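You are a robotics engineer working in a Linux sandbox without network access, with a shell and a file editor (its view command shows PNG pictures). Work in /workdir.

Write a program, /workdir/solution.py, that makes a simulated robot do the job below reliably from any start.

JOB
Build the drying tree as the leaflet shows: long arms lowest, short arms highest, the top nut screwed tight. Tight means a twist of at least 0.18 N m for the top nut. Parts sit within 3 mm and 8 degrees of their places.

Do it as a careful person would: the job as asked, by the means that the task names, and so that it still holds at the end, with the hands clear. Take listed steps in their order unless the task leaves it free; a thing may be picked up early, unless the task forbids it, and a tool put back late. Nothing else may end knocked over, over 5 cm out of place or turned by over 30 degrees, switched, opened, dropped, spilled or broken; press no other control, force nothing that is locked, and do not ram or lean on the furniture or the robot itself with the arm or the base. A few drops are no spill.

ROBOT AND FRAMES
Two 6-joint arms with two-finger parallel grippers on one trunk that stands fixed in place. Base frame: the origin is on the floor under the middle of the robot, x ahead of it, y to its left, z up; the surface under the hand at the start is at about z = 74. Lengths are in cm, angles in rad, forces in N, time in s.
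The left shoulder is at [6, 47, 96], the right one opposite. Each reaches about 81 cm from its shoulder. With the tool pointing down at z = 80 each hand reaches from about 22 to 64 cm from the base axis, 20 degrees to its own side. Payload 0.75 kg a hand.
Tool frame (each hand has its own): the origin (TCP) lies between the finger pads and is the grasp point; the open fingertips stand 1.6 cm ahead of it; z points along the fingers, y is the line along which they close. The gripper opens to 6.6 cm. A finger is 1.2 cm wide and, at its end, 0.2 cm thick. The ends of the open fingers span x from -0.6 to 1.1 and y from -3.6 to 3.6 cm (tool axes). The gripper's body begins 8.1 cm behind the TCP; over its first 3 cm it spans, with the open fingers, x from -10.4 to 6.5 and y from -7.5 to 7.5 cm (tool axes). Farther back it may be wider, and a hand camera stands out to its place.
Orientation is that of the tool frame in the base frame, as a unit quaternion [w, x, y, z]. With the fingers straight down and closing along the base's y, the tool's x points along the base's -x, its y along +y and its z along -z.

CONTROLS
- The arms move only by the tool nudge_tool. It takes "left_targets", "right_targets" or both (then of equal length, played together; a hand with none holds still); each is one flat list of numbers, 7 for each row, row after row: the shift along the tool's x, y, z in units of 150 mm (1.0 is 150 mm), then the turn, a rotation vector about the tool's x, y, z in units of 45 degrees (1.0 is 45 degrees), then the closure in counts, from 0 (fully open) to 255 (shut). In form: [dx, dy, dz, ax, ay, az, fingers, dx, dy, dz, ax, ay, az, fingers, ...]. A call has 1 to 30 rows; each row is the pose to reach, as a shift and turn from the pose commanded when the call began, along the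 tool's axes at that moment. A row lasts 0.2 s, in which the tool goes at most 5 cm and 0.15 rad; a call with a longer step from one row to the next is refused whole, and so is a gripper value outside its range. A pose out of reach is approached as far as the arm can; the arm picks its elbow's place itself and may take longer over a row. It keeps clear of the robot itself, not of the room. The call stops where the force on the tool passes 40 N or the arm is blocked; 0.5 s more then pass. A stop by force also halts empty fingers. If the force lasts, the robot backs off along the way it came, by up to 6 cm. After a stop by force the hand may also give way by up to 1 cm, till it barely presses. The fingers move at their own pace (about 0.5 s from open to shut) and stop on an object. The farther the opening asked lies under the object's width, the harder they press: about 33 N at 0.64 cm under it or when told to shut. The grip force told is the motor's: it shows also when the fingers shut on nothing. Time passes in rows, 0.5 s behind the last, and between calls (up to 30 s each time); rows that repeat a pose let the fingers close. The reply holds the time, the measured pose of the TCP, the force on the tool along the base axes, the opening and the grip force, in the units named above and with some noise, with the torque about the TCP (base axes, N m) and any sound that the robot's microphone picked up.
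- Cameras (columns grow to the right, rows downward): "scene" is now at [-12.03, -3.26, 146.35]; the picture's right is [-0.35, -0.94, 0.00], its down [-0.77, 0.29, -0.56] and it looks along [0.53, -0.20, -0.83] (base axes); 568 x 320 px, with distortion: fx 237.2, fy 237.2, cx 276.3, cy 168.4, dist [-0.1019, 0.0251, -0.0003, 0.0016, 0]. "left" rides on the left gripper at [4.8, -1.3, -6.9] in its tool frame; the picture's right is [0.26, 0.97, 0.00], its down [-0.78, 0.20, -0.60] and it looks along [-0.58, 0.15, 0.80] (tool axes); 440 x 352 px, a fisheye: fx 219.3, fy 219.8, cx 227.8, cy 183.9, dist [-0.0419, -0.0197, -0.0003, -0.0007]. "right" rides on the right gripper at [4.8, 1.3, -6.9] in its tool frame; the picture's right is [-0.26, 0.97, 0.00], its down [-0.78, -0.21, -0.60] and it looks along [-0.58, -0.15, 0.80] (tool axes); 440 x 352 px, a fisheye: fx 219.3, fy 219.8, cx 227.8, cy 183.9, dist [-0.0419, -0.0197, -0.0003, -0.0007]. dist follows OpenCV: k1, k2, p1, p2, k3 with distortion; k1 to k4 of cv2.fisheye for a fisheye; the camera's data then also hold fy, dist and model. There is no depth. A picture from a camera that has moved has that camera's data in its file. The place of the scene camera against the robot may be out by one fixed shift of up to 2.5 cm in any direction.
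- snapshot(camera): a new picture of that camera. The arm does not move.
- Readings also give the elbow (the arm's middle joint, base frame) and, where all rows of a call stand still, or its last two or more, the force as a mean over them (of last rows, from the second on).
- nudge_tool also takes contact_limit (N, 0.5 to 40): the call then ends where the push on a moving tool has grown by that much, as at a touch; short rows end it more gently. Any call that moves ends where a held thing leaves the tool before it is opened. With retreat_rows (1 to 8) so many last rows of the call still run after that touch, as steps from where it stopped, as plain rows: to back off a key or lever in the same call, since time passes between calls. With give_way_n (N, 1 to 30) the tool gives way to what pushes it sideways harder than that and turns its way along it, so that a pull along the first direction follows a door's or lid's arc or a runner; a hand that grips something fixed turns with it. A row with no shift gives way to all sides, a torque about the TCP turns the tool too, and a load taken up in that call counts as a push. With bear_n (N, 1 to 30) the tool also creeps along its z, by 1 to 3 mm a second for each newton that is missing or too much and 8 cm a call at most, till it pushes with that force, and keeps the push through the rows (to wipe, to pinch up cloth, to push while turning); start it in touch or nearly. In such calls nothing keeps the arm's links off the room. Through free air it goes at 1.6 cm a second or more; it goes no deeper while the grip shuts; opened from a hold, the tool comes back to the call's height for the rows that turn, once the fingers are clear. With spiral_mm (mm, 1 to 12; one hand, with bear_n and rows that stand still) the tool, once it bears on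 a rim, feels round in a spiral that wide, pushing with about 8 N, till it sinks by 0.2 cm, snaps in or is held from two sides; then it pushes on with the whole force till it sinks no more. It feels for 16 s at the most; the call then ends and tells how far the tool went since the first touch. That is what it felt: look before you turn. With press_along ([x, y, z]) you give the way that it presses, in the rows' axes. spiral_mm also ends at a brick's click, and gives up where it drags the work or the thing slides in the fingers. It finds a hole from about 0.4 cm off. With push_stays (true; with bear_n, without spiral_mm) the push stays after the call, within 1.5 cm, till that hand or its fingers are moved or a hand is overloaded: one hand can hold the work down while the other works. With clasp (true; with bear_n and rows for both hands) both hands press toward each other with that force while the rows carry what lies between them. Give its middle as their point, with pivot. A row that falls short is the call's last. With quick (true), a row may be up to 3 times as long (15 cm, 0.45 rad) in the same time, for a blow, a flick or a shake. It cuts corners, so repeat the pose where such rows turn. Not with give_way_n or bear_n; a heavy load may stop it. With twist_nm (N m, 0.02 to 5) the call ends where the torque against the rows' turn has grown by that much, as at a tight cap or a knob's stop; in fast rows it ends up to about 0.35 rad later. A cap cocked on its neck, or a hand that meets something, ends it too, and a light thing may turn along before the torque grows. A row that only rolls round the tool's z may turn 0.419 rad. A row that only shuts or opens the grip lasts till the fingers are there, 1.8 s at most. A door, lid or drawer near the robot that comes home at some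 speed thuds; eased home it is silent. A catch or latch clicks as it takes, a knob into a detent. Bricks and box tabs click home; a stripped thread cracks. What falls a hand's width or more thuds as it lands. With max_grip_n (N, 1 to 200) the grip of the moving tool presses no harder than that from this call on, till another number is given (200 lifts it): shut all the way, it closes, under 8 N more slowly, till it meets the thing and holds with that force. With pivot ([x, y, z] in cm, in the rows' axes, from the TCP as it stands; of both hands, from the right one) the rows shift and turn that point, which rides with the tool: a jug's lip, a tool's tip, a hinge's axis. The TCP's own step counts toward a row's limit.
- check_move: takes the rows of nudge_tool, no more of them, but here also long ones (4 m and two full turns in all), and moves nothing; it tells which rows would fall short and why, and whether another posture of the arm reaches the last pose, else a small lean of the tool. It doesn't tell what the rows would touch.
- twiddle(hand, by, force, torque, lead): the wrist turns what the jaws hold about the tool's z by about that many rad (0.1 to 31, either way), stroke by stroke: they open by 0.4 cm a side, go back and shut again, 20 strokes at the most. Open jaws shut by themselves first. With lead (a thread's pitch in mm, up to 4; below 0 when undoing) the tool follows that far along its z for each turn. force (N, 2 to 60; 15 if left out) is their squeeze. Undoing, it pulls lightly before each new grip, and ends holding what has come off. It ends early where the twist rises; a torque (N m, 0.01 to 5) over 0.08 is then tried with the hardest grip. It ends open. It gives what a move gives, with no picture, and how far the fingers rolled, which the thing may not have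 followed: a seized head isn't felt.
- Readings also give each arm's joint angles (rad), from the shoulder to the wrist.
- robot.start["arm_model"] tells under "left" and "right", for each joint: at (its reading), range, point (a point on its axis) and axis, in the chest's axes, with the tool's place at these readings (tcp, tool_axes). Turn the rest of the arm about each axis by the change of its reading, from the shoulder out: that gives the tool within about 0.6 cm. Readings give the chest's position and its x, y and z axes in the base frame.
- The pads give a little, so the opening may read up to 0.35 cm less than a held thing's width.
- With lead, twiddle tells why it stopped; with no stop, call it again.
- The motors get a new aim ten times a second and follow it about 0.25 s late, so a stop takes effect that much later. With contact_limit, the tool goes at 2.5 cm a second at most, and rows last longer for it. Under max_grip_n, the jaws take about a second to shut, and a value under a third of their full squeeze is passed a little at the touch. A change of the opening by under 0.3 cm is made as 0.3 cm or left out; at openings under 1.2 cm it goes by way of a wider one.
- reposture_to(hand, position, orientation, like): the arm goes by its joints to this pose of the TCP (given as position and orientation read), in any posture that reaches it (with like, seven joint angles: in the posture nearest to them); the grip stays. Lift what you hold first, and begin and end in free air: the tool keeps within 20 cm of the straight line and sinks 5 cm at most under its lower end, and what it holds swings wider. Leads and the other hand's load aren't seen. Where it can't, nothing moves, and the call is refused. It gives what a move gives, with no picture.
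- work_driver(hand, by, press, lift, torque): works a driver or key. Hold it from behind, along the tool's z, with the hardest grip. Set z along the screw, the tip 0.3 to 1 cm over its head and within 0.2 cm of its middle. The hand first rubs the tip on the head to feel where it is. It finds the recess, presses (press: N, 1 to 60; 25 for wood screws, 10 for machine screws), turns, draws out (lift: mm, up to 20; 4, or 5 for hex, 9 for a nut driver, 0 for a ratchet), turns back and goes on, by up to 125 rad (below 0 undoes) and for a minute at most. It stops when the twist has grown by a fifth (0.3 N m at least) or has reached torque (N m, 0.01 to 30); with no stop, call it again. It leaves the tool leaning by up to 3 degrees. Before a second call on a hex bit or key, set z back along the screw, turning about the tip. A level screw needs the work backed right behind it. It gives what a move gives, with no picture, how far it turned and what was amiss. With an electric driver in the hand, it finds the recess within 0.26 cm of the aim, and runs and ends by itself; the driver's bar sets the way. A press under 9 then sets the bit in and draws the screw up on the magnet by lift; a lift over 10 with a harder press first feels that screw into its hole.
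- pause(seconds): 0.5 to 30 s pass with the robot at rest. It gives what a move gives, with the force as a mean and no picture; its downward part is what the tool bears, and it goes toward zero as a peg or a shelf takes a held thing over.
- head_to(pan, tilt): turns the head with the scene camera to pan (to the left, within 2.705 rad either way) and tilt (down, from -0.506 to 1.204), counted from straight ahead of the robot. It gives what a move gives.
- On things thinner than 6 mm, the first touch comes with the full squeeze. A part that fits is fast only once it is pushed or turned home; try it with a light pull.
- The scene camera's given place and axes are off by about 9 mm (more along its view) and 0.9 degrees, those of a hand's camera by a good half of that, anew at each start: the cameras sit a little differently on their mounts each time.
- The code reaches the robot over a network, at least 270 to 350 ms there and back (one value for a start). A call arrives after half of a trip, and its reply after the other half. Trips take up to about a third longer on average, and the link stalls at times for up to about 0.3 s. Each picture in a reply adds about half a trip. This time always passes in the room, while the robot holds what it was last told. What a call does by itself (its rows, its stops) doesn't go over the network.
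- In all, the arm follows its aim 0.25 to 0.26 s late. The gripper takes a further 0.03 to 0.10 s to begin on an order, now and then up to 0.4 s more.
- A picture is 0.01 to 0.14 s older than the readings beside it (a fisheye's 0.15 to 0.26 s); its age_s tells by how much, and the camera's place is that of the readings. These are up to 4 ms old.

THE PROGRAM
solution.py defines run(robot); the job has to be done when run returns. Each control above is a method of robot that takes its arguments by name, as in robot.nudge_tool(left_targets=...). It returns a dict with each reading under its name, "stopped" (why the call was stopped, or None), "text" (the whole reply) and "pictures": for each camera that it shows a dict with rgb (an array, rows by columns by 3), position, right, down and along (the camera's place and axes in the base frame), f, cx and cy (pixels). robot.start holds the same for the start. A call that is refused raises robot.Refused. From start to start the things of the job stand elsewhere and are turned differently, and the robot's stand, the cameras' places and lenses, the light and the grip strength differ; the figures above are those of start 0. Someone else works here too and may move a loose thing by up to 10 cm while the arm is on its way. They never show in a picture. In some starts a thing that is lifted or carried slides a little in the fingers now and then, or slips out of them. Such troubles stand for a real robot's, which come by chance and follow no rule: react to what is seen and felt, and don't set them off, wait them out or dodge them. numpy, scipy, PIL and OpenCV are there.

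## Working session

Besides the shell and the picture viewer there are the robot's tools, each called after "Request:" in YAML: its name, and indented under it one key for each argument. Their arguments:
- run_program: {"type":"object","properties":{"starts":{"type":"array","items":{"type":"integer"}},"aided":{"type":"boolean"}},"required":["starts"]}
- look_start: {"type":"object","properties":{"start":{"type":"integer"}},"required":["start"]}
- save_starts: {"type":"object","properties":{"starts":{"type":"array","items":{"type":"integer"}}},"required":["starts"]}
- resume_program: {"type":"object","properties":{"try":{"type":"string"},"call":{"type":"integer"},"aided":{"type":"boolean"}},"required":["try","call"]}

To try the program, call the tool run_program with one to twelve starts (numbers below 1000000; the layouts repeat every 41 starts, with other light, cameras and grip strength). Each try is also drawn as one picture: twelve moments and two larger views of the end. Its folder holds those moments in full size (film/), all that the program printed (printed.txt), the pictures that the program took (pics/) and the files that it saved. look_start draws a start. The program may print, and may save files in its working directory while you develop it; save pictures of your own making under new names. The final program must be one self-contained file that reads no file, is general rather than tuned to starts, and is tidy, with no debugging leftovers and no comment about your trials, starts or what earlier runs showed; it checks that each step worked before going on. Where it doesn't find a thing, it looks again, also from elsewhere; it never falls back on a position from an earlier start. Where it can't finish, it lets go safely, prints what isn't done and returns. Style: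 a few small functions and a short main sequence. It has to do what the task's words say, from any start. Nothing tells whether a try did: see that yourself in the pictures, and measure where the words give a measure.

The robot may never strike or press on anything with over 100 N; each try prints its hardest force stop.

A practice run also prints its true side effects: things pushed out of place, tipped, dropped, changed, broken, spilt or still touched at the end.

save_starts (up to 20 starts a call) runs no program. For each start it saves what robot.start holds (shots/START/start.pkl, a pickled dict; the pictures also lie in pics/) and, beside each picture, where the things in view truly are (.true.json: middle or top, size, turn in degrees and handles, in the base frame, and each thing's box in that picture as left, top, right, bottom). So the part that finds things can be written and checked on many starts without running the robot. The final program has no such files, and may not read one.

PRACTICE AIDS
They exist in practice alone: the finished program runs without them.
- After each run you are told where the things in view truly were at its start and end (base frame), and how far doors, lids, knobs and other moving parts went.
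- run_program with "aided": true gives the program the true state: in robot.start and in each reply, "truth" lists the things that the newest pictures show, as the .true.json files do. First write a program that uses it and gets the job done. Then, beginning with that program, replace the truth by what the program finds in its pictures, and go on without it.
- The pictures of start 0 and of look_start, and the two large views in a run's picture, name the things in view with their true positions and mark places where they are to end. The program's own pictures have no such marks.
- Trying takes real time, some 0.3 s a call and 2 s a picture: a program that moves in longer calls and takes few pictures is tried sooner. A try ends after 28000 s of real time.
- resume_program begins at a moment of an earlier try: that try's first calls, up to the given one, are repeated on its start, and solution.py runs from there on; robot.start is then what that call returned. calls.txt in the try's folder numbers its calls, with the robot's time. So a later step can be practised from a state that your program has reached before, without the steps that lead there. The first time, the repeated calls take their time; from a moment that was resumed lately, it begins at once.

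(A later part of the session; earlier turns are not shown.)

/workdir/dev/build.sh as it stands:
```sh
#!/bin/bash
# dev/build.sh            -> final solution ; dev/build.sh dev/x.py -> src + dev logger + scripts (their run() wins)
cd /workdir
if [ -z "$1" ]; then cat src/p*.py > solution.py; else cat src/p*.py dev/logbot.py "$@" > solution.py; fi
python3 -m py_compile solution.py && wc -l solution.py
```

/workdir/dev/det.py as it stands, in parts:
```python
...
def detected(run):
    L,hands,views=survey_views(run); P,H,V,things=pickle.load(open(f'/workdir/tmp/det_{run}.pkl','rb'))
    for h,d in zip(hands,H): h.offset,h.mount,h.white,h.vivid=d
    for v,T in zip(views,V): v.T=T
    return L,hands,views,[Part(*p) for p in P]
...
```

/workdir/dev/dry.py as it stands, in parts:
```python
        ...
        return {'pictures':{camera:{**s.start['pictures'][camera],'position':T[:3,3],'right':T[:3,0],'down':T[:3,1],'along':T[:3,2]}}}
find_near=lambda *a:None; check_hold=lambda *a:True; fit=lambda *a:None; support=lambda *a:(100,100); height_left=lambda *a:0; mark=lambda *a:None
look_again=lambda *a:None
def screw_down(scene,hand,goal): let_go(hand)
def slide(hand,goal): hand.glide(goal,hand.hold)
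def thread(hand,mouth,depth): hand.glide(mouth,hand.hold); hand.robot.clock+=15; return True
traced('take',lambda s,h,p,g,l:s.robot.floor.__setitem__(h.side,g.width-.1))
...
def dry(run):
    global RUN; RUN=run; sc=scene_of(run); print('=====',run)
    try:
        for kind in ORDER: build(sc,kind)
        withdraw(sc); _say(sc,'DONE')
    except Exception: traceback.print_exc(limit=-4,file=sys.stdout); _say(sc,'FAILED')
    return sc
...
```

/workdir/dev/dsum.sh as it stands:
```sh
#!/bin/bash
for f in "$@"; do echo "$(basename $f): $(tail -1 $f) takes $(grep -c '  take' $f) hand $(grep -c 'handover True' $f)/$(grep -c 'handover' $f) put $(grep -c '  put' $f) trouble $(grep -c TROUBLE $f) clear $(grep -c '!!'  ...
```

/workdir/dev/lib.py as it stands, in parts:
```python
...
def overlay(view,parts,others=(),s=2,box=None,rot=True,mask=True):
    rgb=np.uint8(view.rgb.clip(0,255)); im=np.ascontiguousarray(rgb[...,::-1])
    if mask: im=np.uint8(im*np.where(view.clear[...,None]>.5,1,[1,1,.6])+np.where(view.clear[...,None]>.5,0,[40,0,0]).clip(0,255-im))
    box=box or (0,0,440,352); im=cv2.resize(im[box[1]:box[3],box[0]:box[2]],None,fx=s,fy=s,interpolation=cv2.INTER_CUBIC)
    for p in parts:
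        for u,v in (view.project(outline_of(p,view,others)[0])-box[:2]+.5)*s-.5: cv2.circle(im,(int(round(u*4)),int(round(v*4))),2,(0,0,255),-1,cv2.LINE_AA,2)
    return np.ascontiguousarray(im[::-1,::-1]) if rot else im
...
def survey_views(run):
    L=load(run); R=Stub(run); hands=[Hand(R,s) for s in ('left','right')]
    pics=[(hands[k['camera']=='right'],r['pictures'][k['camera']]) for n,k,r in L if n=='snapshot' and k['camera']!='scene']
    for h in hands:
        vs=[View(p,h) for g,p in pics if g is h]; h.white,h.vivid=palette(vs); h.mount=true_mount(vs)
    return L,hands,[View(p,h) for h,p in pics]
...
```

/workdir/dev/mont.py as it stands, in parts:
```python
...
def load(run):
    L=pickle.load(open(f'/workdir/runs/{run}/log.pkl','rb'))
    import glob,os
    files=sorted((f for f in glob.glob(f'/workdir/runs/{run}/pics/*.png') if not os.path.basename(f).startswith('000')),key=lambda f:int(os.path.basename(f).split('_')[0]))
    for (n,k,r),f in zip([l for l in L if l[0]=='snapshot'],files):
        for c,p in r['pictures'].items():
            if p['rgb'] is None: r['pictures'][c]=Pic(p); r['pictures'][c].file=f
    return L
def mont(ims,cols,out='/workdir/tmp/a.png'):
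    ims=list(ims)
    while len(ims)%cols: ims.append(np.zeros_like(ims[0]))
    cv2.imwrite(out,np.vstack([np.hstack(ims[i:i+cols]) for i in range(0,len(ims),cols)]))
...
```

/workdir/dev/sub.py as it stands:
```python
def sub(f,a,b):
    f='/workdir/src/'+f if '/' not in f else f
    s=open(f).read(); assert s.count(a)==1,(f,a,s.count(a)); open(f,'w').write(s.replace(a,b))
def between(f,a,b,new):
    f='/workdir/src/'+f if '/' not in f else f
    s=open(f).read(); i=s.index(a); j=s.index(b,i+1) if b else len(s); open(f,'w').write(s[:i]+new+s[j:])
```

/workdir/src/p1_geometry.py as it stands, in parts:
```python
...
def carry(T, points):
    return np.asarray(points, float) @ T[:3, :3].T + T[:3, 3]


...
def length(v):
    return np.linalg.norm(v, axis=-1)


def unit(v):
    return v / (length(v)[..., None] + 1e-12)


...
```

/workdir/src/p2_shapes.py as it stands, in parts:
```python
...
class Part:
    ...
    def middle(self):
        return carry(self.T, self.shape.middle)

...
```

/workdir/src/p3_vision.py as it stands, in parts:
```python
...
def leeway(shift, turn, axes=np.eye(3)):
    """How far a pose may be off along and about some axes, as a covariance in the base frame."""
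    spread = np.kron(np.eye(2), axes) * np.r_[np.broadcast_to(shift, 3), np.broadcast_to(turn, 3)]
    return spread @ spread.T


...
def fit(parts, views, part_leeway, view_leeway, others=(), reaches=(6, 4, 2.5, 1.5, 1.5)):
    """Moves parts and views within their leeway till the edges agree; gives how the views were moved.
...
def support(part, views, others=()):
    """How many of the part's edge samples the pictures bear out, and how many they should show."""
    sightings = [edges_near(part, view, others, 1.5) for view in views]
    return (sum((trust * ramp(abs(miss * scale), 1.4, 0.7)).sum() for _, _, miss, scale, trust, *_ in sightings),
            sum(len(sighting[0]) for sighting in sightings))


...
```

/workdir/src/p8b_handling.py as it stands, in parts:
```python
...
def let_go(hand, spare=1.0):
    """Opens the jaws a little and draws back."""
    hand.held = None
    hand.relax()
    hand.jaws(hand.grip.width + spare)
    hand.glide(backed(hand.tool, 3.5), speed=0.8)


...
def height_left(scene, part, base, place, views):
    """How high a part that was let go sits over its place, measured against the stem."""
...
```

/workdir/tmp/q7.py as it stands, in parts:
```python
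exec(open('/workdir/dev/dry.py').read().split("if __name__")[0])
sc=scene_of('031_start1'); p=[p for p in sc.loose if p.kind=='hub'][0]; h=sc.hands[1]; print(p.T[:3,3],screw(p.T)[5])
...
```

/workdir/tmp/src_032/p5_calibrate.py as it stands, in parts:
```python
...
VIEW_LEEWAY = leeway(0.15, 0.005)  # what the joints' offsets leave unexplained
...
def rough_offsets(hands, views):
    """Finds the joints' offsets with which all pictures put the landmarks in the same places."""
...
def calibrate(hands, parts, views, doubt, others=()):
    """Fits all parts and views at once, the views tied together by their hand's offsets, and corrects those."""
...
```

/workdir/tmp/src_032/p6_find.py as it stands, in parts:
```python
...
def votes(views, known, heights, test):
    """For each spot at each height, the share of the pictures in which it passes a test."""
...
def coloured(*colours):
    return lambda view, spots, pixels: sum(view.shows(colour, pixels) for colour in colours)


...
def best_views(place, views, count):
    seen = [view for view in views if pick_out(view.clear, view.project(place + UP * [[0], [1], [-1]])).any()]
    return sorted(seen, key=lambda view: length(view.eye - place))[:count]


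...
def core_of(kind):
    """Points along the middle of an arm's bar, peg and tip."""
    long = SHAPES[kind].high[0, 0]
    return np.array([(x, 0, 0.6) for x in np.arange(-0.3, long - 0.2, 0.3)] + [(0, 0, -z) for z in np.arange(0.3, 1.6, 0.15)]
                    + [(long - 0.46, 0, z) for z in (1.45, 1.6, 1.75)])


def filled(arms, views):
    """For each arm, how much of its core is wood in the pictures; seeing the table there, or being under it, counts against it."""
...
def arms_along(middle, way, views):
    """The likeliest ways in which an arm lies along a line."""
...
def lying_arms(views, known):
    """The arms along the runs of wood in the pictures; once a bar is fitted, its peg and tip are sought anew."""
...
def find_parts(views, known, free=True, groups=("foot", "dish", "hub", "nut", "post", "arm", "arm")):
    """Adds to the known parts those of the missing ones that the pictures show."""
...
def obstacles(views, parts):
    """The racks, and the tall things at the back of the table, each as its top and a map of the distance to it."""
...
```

```bash
cd /workdir; python3 - <<'E'
import sys; sys.path.insert(0,'dev')
from sub import *
sub('/workdir/dev/dry.py',"height_left=lambda *a:0; mark","mark")
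sub('/workdir/dev/dry.py',"def screw_down(scene,hand,goal): let_go(hand)","def height_left(scene,part,*a): part.share=1; return 0\ndef screw_down(scene,hand,base,place): let_go(hand); return True")
sub('/workdir/dev/dry.py',"def thread(hand,mouth,depth):","def thread(hand,mouth):")
E
ls tmp/det_*; ls runs | sed 's/_start.*//' | sort -u | tail -5; ls runs | grep 031; (time timeout 550 python3 dev/dry.py 031_start9 > tmp/dry9.txt 2>&1; tail -5 tmp/dry9.txt; dev/dsum.sh tmp/dry9.txt) 
```

```text
tmp/det_010_start12.pkl
tmp/det_010_start17.pkl
tmp/det_010_start2.pkl
tmp/det_010_start3.pkl
tmp/det_010_start37.pkl
tmp/det_010_start40.pkl
tmp/det_031_start0.pkl
tmp/det_031_start1.pkl
tmp/det_031_start17.pkl
tmp/det_031_start2.pkl
tmp/det_031_start3.pkl
tmp/det_031_start4.pkl
tmp/det_031_start5.pkl
tmp/det_031_start6.pkl
028
029
030
031
032
031_start0
031_start1
031_start17
031_start2
031_start3
031_start4
031_start5
031_start6
                            ~~~~~~~~^^^^^
  File "/workdir/dev/dry.py", line 53, in scene_of
    P,H,V,things=pickle.load(open(f'/workdir/tmp/det_{run}.pkl','rb')); sc=Scene(Fake(run)); sc.robot.scene=sc; sc.parts=[Part(*p) for p in P]; sc.things=things
                             ~~~~^^^^^^^^^^^^^^^^^^^^^^^^^^^^^^^^^^^^
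FileNotFoundError: [Errno 2] No such file or directory: '/workdir/tmp/det_031_start9.pkl'
dry9.txt: FileNotFoundError: [Errno 2] No such file or directory: '/workdir/tmp/det_031_start9.pkl' takes 0 hand 0/0 put 0 trouble 0 clear 0 left 0 
real	0m0.967s
user	0m0.796s
sys	0m0.141s
```

```bash
cd /workdir; mkdir -p tmp/det_old; cp tmp/det_*.pkl tmp/det_old/; cd dev; timeout 560 python3 det.py $(ls ../runs | grep 031 | head -6)
```

```text
031_start0 46s {} [] nut [array([ 53.12, -20.35])] low [('foot', np.float64(0.52))]
031_start1 42s {} [] nut [array([ 61.78, -45.21])] low []
031_start17 42s {} [] nut [array([ 55.58, -45.17])] low []
031_start2 45s {} [] nut [array([ 67.7 , -43.49])] low []
031_start3 83s {'medium arm': 1} ['BAD medium arm [28.1, -33.5, 76.5] d=[1.48 3.69 0.11] tilt 0/0 yaw 0'] nut [array([ 50.26, -35.56])] low [('nut', np.float64(0.6))]
031_start4 47s {} [] nut [array([ 54.79, -35.3 ])] low [('post', np.float64(0.66)), ('post', np.float64(0.65))]
```

```bash
cd /workdir; python3 - <<'E'
import pickle
from collections import Counter
P=pickle.load(open('tmp/det_old/det_031_start3.pkl','rb'))[0]; print(Counter(k for k,T in P))
E
(time timeout 550 python3 dev/dry.py 031_start1 > tmp/dry1.txt 2>&1; tail -3 tmp/dry1.txt; dev/dsum.sh tmp/dry1.txt) 
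```

```text
Counter({'long arm': 4, 'medium arm': 4, 'short arm': 4, 'hub': 3, 'post': 2, 'foot': 1, 'dish': 1, 'nut': 1, 'top post': 1})
[693|1784s|44c]   take nut@62,-45 right tilt 0 w3.2 fit at [-0.4  0.   2.3]
[715|1829s|44c]   lined up right tilt 0 room 0.20
[723|1865s|45c] DONE
dry1.txt: [723|1865s|45c] DONE takes 28 hand 6/6 put 0 trouble 0 clear 0 left 5 site [31.12 -7.87  1.39] from [41.06 -0.41  1.36]
real	0m40.223s
user	0m44.521s
sys	0m0.146s
```

```bash
cd /workdir; cat > tmp/d3.py <<'E'
import sys; sys.path.insert(0,'/workdir/dev')
exec(open('/workdir/dev/lib.py').read())
exec(open('/workdir/dev/det.py').read().split('\n',1)[1].split("if __name__")[0])
L,hands,views,P=detected('031_start3')
old=[Part(*p) for p in pickle.load(open('/workdir/tmp/det_old/det_031_start3.pkl','rb'))[0]]
for p in old:
    if 'arm' in p.kind:
        q=min(P,key=lambda q:length(q.middle-p.middle)); 
        vs=best_views(p.middle,views,8)
        print(p.kind,p.middle,p.T[2,2].round(2),length(q.middle-p.middle).round(2),q.kind,np.round(support(p,vs,old)),filled([p],vs)/len(core_of(p.kind)))
m=min(old,key=lambda p:length(p.middle-[28.5,-33.5,76.5]))
vs=best_views(m.middle,views,8)
mont([overlay(v,[m],old,s=1) for v in vs],4)
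E
python3 tmp/d3.py
```

```text
long arm [ 31.5  -26.41  76.65] 1.0 0.04 long arm [1757. 2104.] [0.94]
long arm [ 31.92 -22.84  76.62] 1.0 0.04 long arm [1685. 2030.] [0.93]
long arm [24.06  5.49 75.67] 0.06 0.07 long arm [1765. 2010.] [0.93]
medium arm [31.9  32.19 76.61] 1.0 0.06 medium arm [1588. 1901.] [0.93]
short arm [30.58 39.42 76.58] 1.0 0.06 short arm [1433. 1681.] [0.94]
long arm [30.95  6.43 74.67] 0.0 0.04 long arm [1539. 1907.] [0.93]
medium arm [ 29.58 -29.84  76.65] 1.0 0.05 medium arm [1552. 1889.] [0.93]
medium arm [ 29.16 -33.4   76.64] 1.0 1.47 short arm [1431. 1753.] [0.92]
medium arm [31.79 28.57 76.62] 1.0 0.06 medium arm [1466. 1749.] [0.93]
short arm [ 27.24 -36.83  76.66] 1.0 0.04 short arm [1162. 1435.] [0.91]
short arm [30.49 35.83 76.6 ] 1.0 0.07 short arm [1353. 1677.] [0.94]
short arm [ 26.82 -40.4   76.63] 1.0 3.59 short arm [1227. 1584.] [0.93]
```

View /workdir/tmp/a.png

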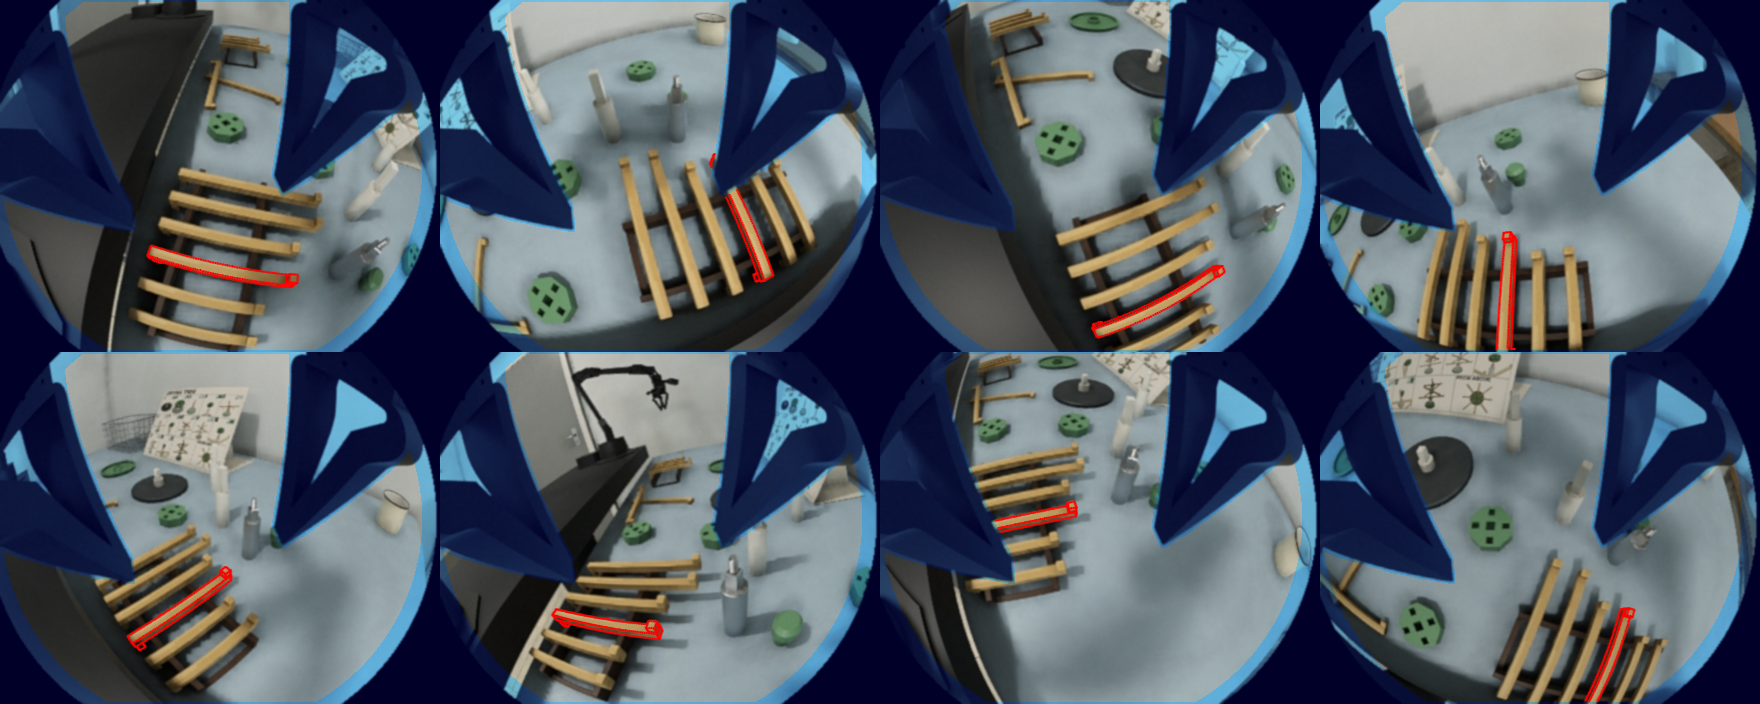

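```bash
cd /workdir; cat > tmp/d3.py <<'E'
import sys; sys.path.insert(0,'/workdir/dev')
exec(open('/workdir/dev/lib.py').read())
exec(open('/workdir/dev/det.py').read().split('\n',1)[1].split("if __name__")[0])
L,hands,views=survey_views('031_start3'); rough_offsets(hands,views); P=[]
find_parts(views,P,groups=['foot','dish','hub']); calibrate(hands,P,views,.5); calibrate(hands,P,views,.2)
things=obstacles(views,P)
_l=likeliest
def likeliest(g,v,k):
    near=g and 'arm' in g[0].kind and abs(g[0].middle[1]+33.5)<2
    if near: print('in ',[(x.kind,x.middle,x.T[2,2].round(1),x.T[0,0].round(1),filled([x],v)[0].round(1)) for x in g])
    r=_l(g,v,k)
    if near: print('aft',[(x.kind,x.middle,x.T[2,2].round(1),x.T[0,0].round(1),round(x.share,2),filled([x],v)[0].round(1)) for x in g]); print('->',r and (r.kind,r.middle))
    return r
_b=bars
def bars(*a):
    for x in _b(*a): print('bar',*x); yield x
find_parts(views,P,things[-1][1]>1.5)
E
python3 tmp/d3.py | cut -c1-700
```

```text
bar [ 40.86 -24.01  76.58] [ 22.   -21.55  76.19]
bar [24.4  14.86 76.26] [24.4 -3.6 74.3]
bar [ 24.06 -40.76  74.79] [ 26.38 -21.2   74.84]
bar [ 20.33 -41.07  76.12] [ 24.64 -21.54  74.63]
in  [('short arm', array([ 22.46, -34.62,  76.17]), np.float64(-0.0), np.float64(0.2), np.float64(39.4)), ('short arm', array([ 22.45, -34.  ,  76.47]), np.float64(-0.7), np.float64(0.2), np.float64(40.3)), ('medium arm', array([ 22.76, -33.15,  76.12]), np.float64(-0.0), np.float64(0.2), np.float64(42.6)), ('short arm', array([ 22.02, -34.52,  76.62]), np.float64(-1.0), np.float64(-0.2), np.float64(39.9)), ('medium arm', array([ 22.13, -32.4 ,  76.43]), np.float64(-0.7), np.float64(-0.2), np.float64(43.7))]
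aft [('short arm', array([ 22.58, -34.42,  76.93]), np.float64(-0.0), np.float64(0.2), np.float64(0.0), np.float64(27.6)), ('short arm', array([ 22.22, -34.13,  76.66]), np.float64(-0.8), np.float64(0.2), np.float64(0.18), np.float64(37.0)), ('medium arm', array([ 22.84, -32.92,  76.64]), np.float64(-0.1), np.float64(0.2), np.float64(0.0), np.float64(36.1)), ('short arm', array([ 21.83, -34.79,  76.76]), np.float64(-1.0), np.float64(-0.1), np.float64(0.2), np.float64(35.6)), ('medium arm', array([ 22.28, -32.65,  76.74]), np.float64(-0.5), np.float64(-0.2), np.float64(0.0), np.float64(38.9))]
-> None
bar [24.   28.74 77.28] [39.6  27.96 77.29]
bar [25.17 14.41 77.48] [24.58 -3.21 77.1 ]
bar [ 40.73 -28.02  77.23] [ 21.96 -25.15  77.74]
bar [ 19.37 -40.37  74.74] [ 22.35 -20.39  74.78]
bar [36.83 35.6  77.74] [24.41 35.67 78.45]
bar [ 37.23 -30.96  76.49] [ 20.75 -28.76  76.41]
bar [21.55  9.49 74.6 ] [39.44  2.41 74.83]
bar [ 34.02 -32.37  74.27] [ 21.17 -33.11  77.07]
in  [('short arm', array([ 27.46, -33.26,  76.29]), np.float64(0.0), np.float64(-1.0), np.float64(31.9)), ('short arm', array([ 27.24, -33.14,  76.67]), np.float64(-0.7), np.float64(-1.0), np.float64(30.8)), ('short arm', array([ 27.35, -32.5 ,  75.98]), np.float64(0.7), np.float64(1.0), np.float64(32.0)), ('short arm', array([ 27.05, -32.83,  75.92]), np.float64(1.0), np.float64(1.0), np.float64(28.9)), ('short arm', array([ 27.72, -32.35,  76.22]), np.float64(-0.0), np.float64(-1.0), np.float64(29.4))]
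aft [('short arm', array([ 27.68, -33.48,  76.72]), np.float64(0.0), np.float64(-1.0), np.float64(0.41), np.float64(31.7)), ('short arm', array([ 27.81, -33.22,  77.02]), np.float64(-0.7), np.float64(-1.0), np.float64(0.35), np.float64(36.8)), ('short arm', array([ 27.7 , -32.71,  76.68]), np.float64(0.9), np.float64(1.0), np.float64(0.46), np.float64(38.4)), ('short arm', array([ 27.65, -32.97,  76.22]), np.float64(1.0), np.float64(1.0), np.float64(0.51), np.float64(40.4)), ('short arm', array([ 27.68, -32.52,  76.62]), np.float64(-0.0), np.float64(-1.0), np.float64(0.0), np.float64(29.4))]
-> ('short arm', array([ 27.65, -32.97,  76.22]))
in  [('short arm', array([ 27.09, -32.66,  76.43]), np.float64(0.7), np.float64(1.0), np.float64(34.5)), ('short arm', array([ 27.68, -32.7 ,  76.35]), np.float64(0.7), np.float64(-1.0), np.float64(37.4)), ('short arm', array([ 27.35, -33.  ,  76.26]), np.float64(1.0), np.float64(1.0), np.float64(40.2))]
aft [('short arm', array([ 27.7, -32.9,  76.7]), np.float64(0.9), np.float64(1.0), np.float64(0.37), np.float64(46.2)), ('short arm', array([ 27.81, -33.06,  76.73]), np.float64(1.0), np.float64(-1.0), np.float64(0.59), np.float64(44.5)), ('short arm', array([ 27.75, -33.22,  76.67]), np.float64(1.0), np.float64(1.0), np.float64(0.7), np.float64(48.6))]
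-> ('short arm', array([ 27.75, -33.22,  76.67]))
bar [39.62 31.97 77.31] [24.37 32.49 76.71]
bar [ 33.66 -37.5   76.74] [ 20.83 -35.82  77.36]
bar [ 21.61 -32.59  78.53] [ 36.33 -34.77  76.22]
in  [('medium arm', array([ 29.1 , -33.38,  77.52]), np.float64(-1.0), np.float64(-1.0), np.float64(57.2)), ('medium arm', array([ 29.07, -33.37,  76.62]), np.float64(1.0), np.float64(1.0), np.float64(58.3)), ('medium arm', array([ 29.04, -33.69,  76.75]), np.float64(0.7), np.float64(1.0), np.float64(55.4)), ('medium arm', array([ 29.12, -33.06,  76.75]), np.float64(0.7), np.float64(1.0), np.float64(55.5)), ('medium arm', array([ 29.4 , -33.41,  77.51]), np.float64(-1.0), np.float64(1.0), np.float64(39.7))]
aft [('medium arm', array([ 29.25, -33.4 ,  77.39]), np.float64(-1.0), np.float64(-1.0), np.float64(0.58), np.float64(57.5)), ('medium arm', array([ 29.22, -33.4 ,  76.64]), np.float64(1.0), np.float64(1.0), np.float64(0.78), np.float64(58.3)), ('medium arm', array([ 29.18, -33.83,  76.97]), np.float64(0.6), np.float64(1.0), np.float64(0.32), np.float64(56.2)), ('medium arm', array([ 29.27, -33.13,  76.83]), np.float64(0.8), np.float64(1.0), np.float64(0.36), np.float64(56.5)), ('medium arm', array([ 29.28, -33.41,  77.3 ]), np.float64(-1.0), np.float64(1.0), np.float64(0.51), np.float64(53.3))]
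-> None
bar [ 21.98 -28.05  77.73] [ 37.25 -30.98  78.13]
bar [36.88 38.8  77.45] [24.44 39.78 74.69]
bar [ 21.91 -39.67  76.08] [ 33.27 -41.18  77.08]
bar [36.85 35.44 74.69] [27.53 37.27 74.68]
bar [38.4  31.58 74.72] [24.4  32.77 74.7 ]
bar [ 26.48 -23.28  79.14] [ 23.78 -40.78  78.75]
in  [('medium arm', array([ 24.86, -32.57,  78.16]), np.float64(1.0), np.float64(0.2), np.float64(31.3)), ('medium arm', array([ 24.54, -32.51,  78.29]), np.float64(0.7), np.float64(0.2), np.float64(30.9)), ('medium arm', array([ 25.17, -32.61,  78.93]), np.float64(-0.7), np.float64(-0.2), np.float64(28.0)), ('medium arm', array([ 24.86, -32.55,  79.06]), np.float64(-1.0), np.float64(-0.2), np.float64(26.3)), ('medium arm', array([ 25.17, -32.62,  78.29]), np.float64(0.7), np.float64(0.2), np.float64(29.7))]
aft [('medium arm', array([ 24.83, -32.89,  78.13]), np.float64(1.0), np.float64(0.2), np.float64(0.0), np.float64(28.5)), ('medium arm', array([ 24.46, -32.9 ,  77.79]), np.float64(0.7), np.float64(0.2), np.float64(0.0), np.float64(28.6)), ('medium arm', array([ 25.02, -32.85,  78.68]), np.float64(-0.7), np.float64(-0.2), np.float64(0.0), np.float64(25.8)), ('medium arm', array([ 24.79, -32.84,  79.02]), np.float64(-1.0), np.float64(-0.2), np.float64(0.0), np.float64(21.5)), ('medium arm', array([ 24.97, -32.98,  77.85]), np.float64(0.8), np.float64(0.2), np.float64(0.0), np.float64(30.2))]
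-> None
bar [ 21.62 -25.71  76.63] [ 37.17 -26.46  75.31]
bar [36.79 35.61 76.4 ] [24.35 35.75 74.61]
bar [ 32.71 -24.15  78.96] [ 25.31 -38.46  79.24]
bar [24.85 30.7  78.99] [39.63 28.55 78.71]
bar [ 41.19 -24.13  78.12] [ 22.76 -21.92  77.91]
bar [24.34 39.73 77.16] [33.2  38.8  77.86]
bar [24.01 28.9  75.61] [39.21 28.68 75.96]
bar [37.17 32.13 78.31] [25.21 33.3  78.77]
bar [32.4  35.51 76.86] [24.39 35.7  76.43]
bar [ 27.57 -21.61  74.59] [ 35.33 -24.01  75.2 ]
bar [ 26.86 -32.87  79.13] [ 28.37 -24.32  78.94]
bar [ 25.6  -36.81  74.4 ] [ 33.23 -35.82  74.63]
bar [22.42 14.88 76.42] [23.6   9.96 74.18]
bar [ 35.16 -30.25  74.42] [ 25.5  -28.18  75.94]
bar [24.71 13.61 79.2 ] [23.93  0.86 77.95]
bar [ 19.52 -28.31  74.77] [ 20.96 -20.75  74.46]
bar [ 20.81 -40.56  77.11] [ 32.84 -40.87  78.57]
bar [ 35.57 -27.37  74.44] [ 26.8  -25.98  74.49]
bar [ 36.84 -33.84  77.7 ] [ 28.31 -35.33  79.05]
in  [('short arm', array([ 30.74, -34.29,  78.71]), np.float64(0.0), np.float64(1.0), np.float64(9.0)), ('medium arm', array([ 28.53, -34.88,  79.52]), np.float64(-0.7), np.float64(1.0), np.float64(-3.7)), ('short arm', array([ 30.13, -34.55,  78.52]), np.float64(0.7), np.float64(1.0), np.float64(4.6)), ('short arm', array([ 30.83, -34.41,  79.02]), np.float64(-0.7), np.float64(1.0), np.float64(1.6)), ('medium arm', array([ 29.31, -34.59,  79.02]), np.float64(0.0), np.float64(1.0), np.float64(-13.0))]
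aft [('short arm', array([ 30.73, -34.26,  78.85]), np.float64(0.1), np.float64(1.0), np.float64(0.0), np.float64(3.4)), ('medium arm', array([ 28.89, -34.78,  79.49]), np.float64(-0.7), np.float64(1.0), np.float64(0.0), np.float64(-3.4)), ('short arm', array([ 30.33, -34.39,  78.67]), np.float64(0.8), np.float64(1.0), np.float64(0.0), np.float64(8.8)), ('short arm', array([ 30.94, -34.36,  79.01]), np.float64(-0.7), np.float64(1.0), np.float64(0.0), np.float64(4.2)), ('medium arm', array([ 29.3 , -34.51,  79.15]), np.float64(0.0), np.float64(1.0), np.float64(0.0), np.float64(-12.5))]
-> None
bar [25.95 36.97 78.94] [35.93 34.92 79.47]
bar [38.8   3.62 75.75] [25.43  7.87 75.9 ]
bar [ 24.47 -29.47  79.19] [ 18.83 -30.93  74.19]
bar [ 23.18 -33.99  75.01] [ 21.64 -40.11  74.91]
bar [ 33.61 -37.45  78.5 ] [ 27.16 -36.92  78.26]
bar [27.53 33.69 75.6 ] [37.18 31.9  75.83]
bar [ 34.8  -33.25  75.74] [ 29.62 -33.82  75.78]
in  [('short arm', array([ 27.51, -33.06,  76.36]), np.float64(0.7), np.float64(1.0), np.float64(45.1)), ('short arm', array([ 27.5 , -33.7 ,  76.36]), np.float64(0.7), np.float64(-1.0), np.float64(43.8)), ('short arm', array([ 27.5 , -33.38,  76.23]), np.float64(1.0), np.float64(1.0), np.float64(44.4)), ('short arm', array([ 27.8 , -33.38,  76.22]), np.float64(1.0), np.float64(-1.0), np.float64(42.8)), ('short arm', array([ 27.53, -32.93,  76.68]), np.float64(0.0), np.float64(1.0), np.float64(42.3))]
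aft [('short arm', array([ 27.72, -32.94,  76.42]), np.float64(0.8), np.float64(1.0), np.float64(0.46), np.float64(48.6)), ('short arm', array([ 27.74, -33.57,  76.56]), np.float64(0.9), np.float64(-1.0), np.float64(0.24), np.float64(47.6)), ('short arm', array([ 27.72, -33.23,  76.62]), np.float64(1.0), np.float64(1.0), np.float64(0.49), np.float64(48.7)), ('short arm', array([ 27.84, -33.08,  76.47]), np.float64(1.0), np.float64(-1.0), np.float64(0.34), np.float64(45.6)), ('short arm', array([ 27.74, -32.73,  77.16]), np.float64(-0.2), np.float64(1.0), np.float64(0.23), np.float64(42.4))]
-> None
bar [ 20.32 -23.03  75.91] [ 24.11 -24.2   76.34]
bar [26.66 29.07 79.35] [28.35 30.57 74.22]
bar [ 33.2  -36.66  75.42] [ 21.96 -37.37  76.48]
bar [23.75  5.16 76.41] [24.79 -3.68 75.63]
bar [22.86  8.54 75.5 ] [23.72 13.85 78.19]
bar [ 31.6  -29.19  79.27] [ 36.77 -28.3   79.07]
bar [27.58 40.25 74.32] [36.82 39.04 75.49]
bar [ 33.24 -41.1   77.34] [ 20.39 -40.07  77.23]
bar [ 19.57 -39.44  75.59] [ 32.43 -40.9   75.85]
bar [ 18.66 -37.09  74.52] [ 25.01 -40.38  74.33]
bar [ 36.81 -33.8   77.1 ] [ 34.22 -34.67  77.77]
bar [68.77 -0.76 78.61] [68.8  -3.25 78.95]
bar [ 21.56 -39.31  78.3 ] [ 28.47 -40.45  78.55]
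bar [ 21.75 -42.18  75.86] [ 18.62 -38.39  73.96]
```

```bash
cd /workdir; python3 - <<'E'
import sys; sys.path.insert(0,'dev')
from sub import *
between('p6_find.py','def lying_arms','def missing','''def lying_arms(views, known):
    """The arms along the runs of wood in the pictures; an arm's ends are sought anew till its bar stays where it is."""
    heights = np.arange(0.3, 5.4, 0.5)
    for first, last in bars(votes(views, known, heights, coloured("wood")), heights):
        near = [copy(view) for view in best_views((first + last) / 2, views, 9)]
        for arm in arms_along((first + last) / 2, unit(last - first), near)[:1]:
            fit([arm], near, [leeway(0.5, 0.1)], [VIEW_LEEWAY / 3] * len(near), known, (7, 4, 2.5))
            for count in (5, 3, 3, 3):
                before = arm
                arm = likeliest(arms_along(carry(arm.T, (arm.shape.middle[0], 0, 0.6)), arm.T[:3, 0], near)[:count], views, known)
                if arm is None or arm.kind == before.kind and abs(arm.skin - before.skin).max() < 0.25:
                    break
            yield from filter(None, [arm])


''')
E
cd dev; (timeout 560 python3 det.py 031_start3 031_start5 031_start6 031_start0 031_start1 > ../tmp/da.txt &  timeout 560 python3 det.py 010_start37 010_start40 031_start17 031_start2 031_start4 > ../tmp/db.txt; wait); cat ../tmp/da.txt ../tmp/db.txt
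```

```text
031_start3 51s {} [] nut [array([ 50.26, -35.56])] low [('nut', np.float64(0.6))]
031_start5 50s {} [] nut [array([ 33.9 , -50.18])] low [('post', np.float64(0.66)), ('top post', np.float64(0.66))]
031_start6 47s {} [] nut [array([ 45.73, -42.29])] low [('foot', np.float64(0.59)), ('post', np.float64(0.63))]
031_start0 48s {} [] nut [array([ 53.12, -20.35])] low [('foot', np.float64(0.52))]
031_start1 47s {} [] nut [array([ 61.76, -45.23])] low []
010_start37 59s {'short arm': 1} [] nut [array([ 54.66, -57.05])] low []
010_start40 40s {} [] nut [array([ 50.93, -49.78])] low []
031_start17 46s {} [] nut [array([ 55.58, -45.17])] low []
031_start2 50s {} [] nut [array([ 67.69, -43.49])] low []
031_start4 51s {} [] nut [array([ 54.79, -35.3 ])] low [('post', np.float64(0.66)), ('post', np.float64(0.65))]
```

```bash
cd /workdir; dev/build.sh dev/trace.py dev/job.py
```

```text
2078 solution.py
```

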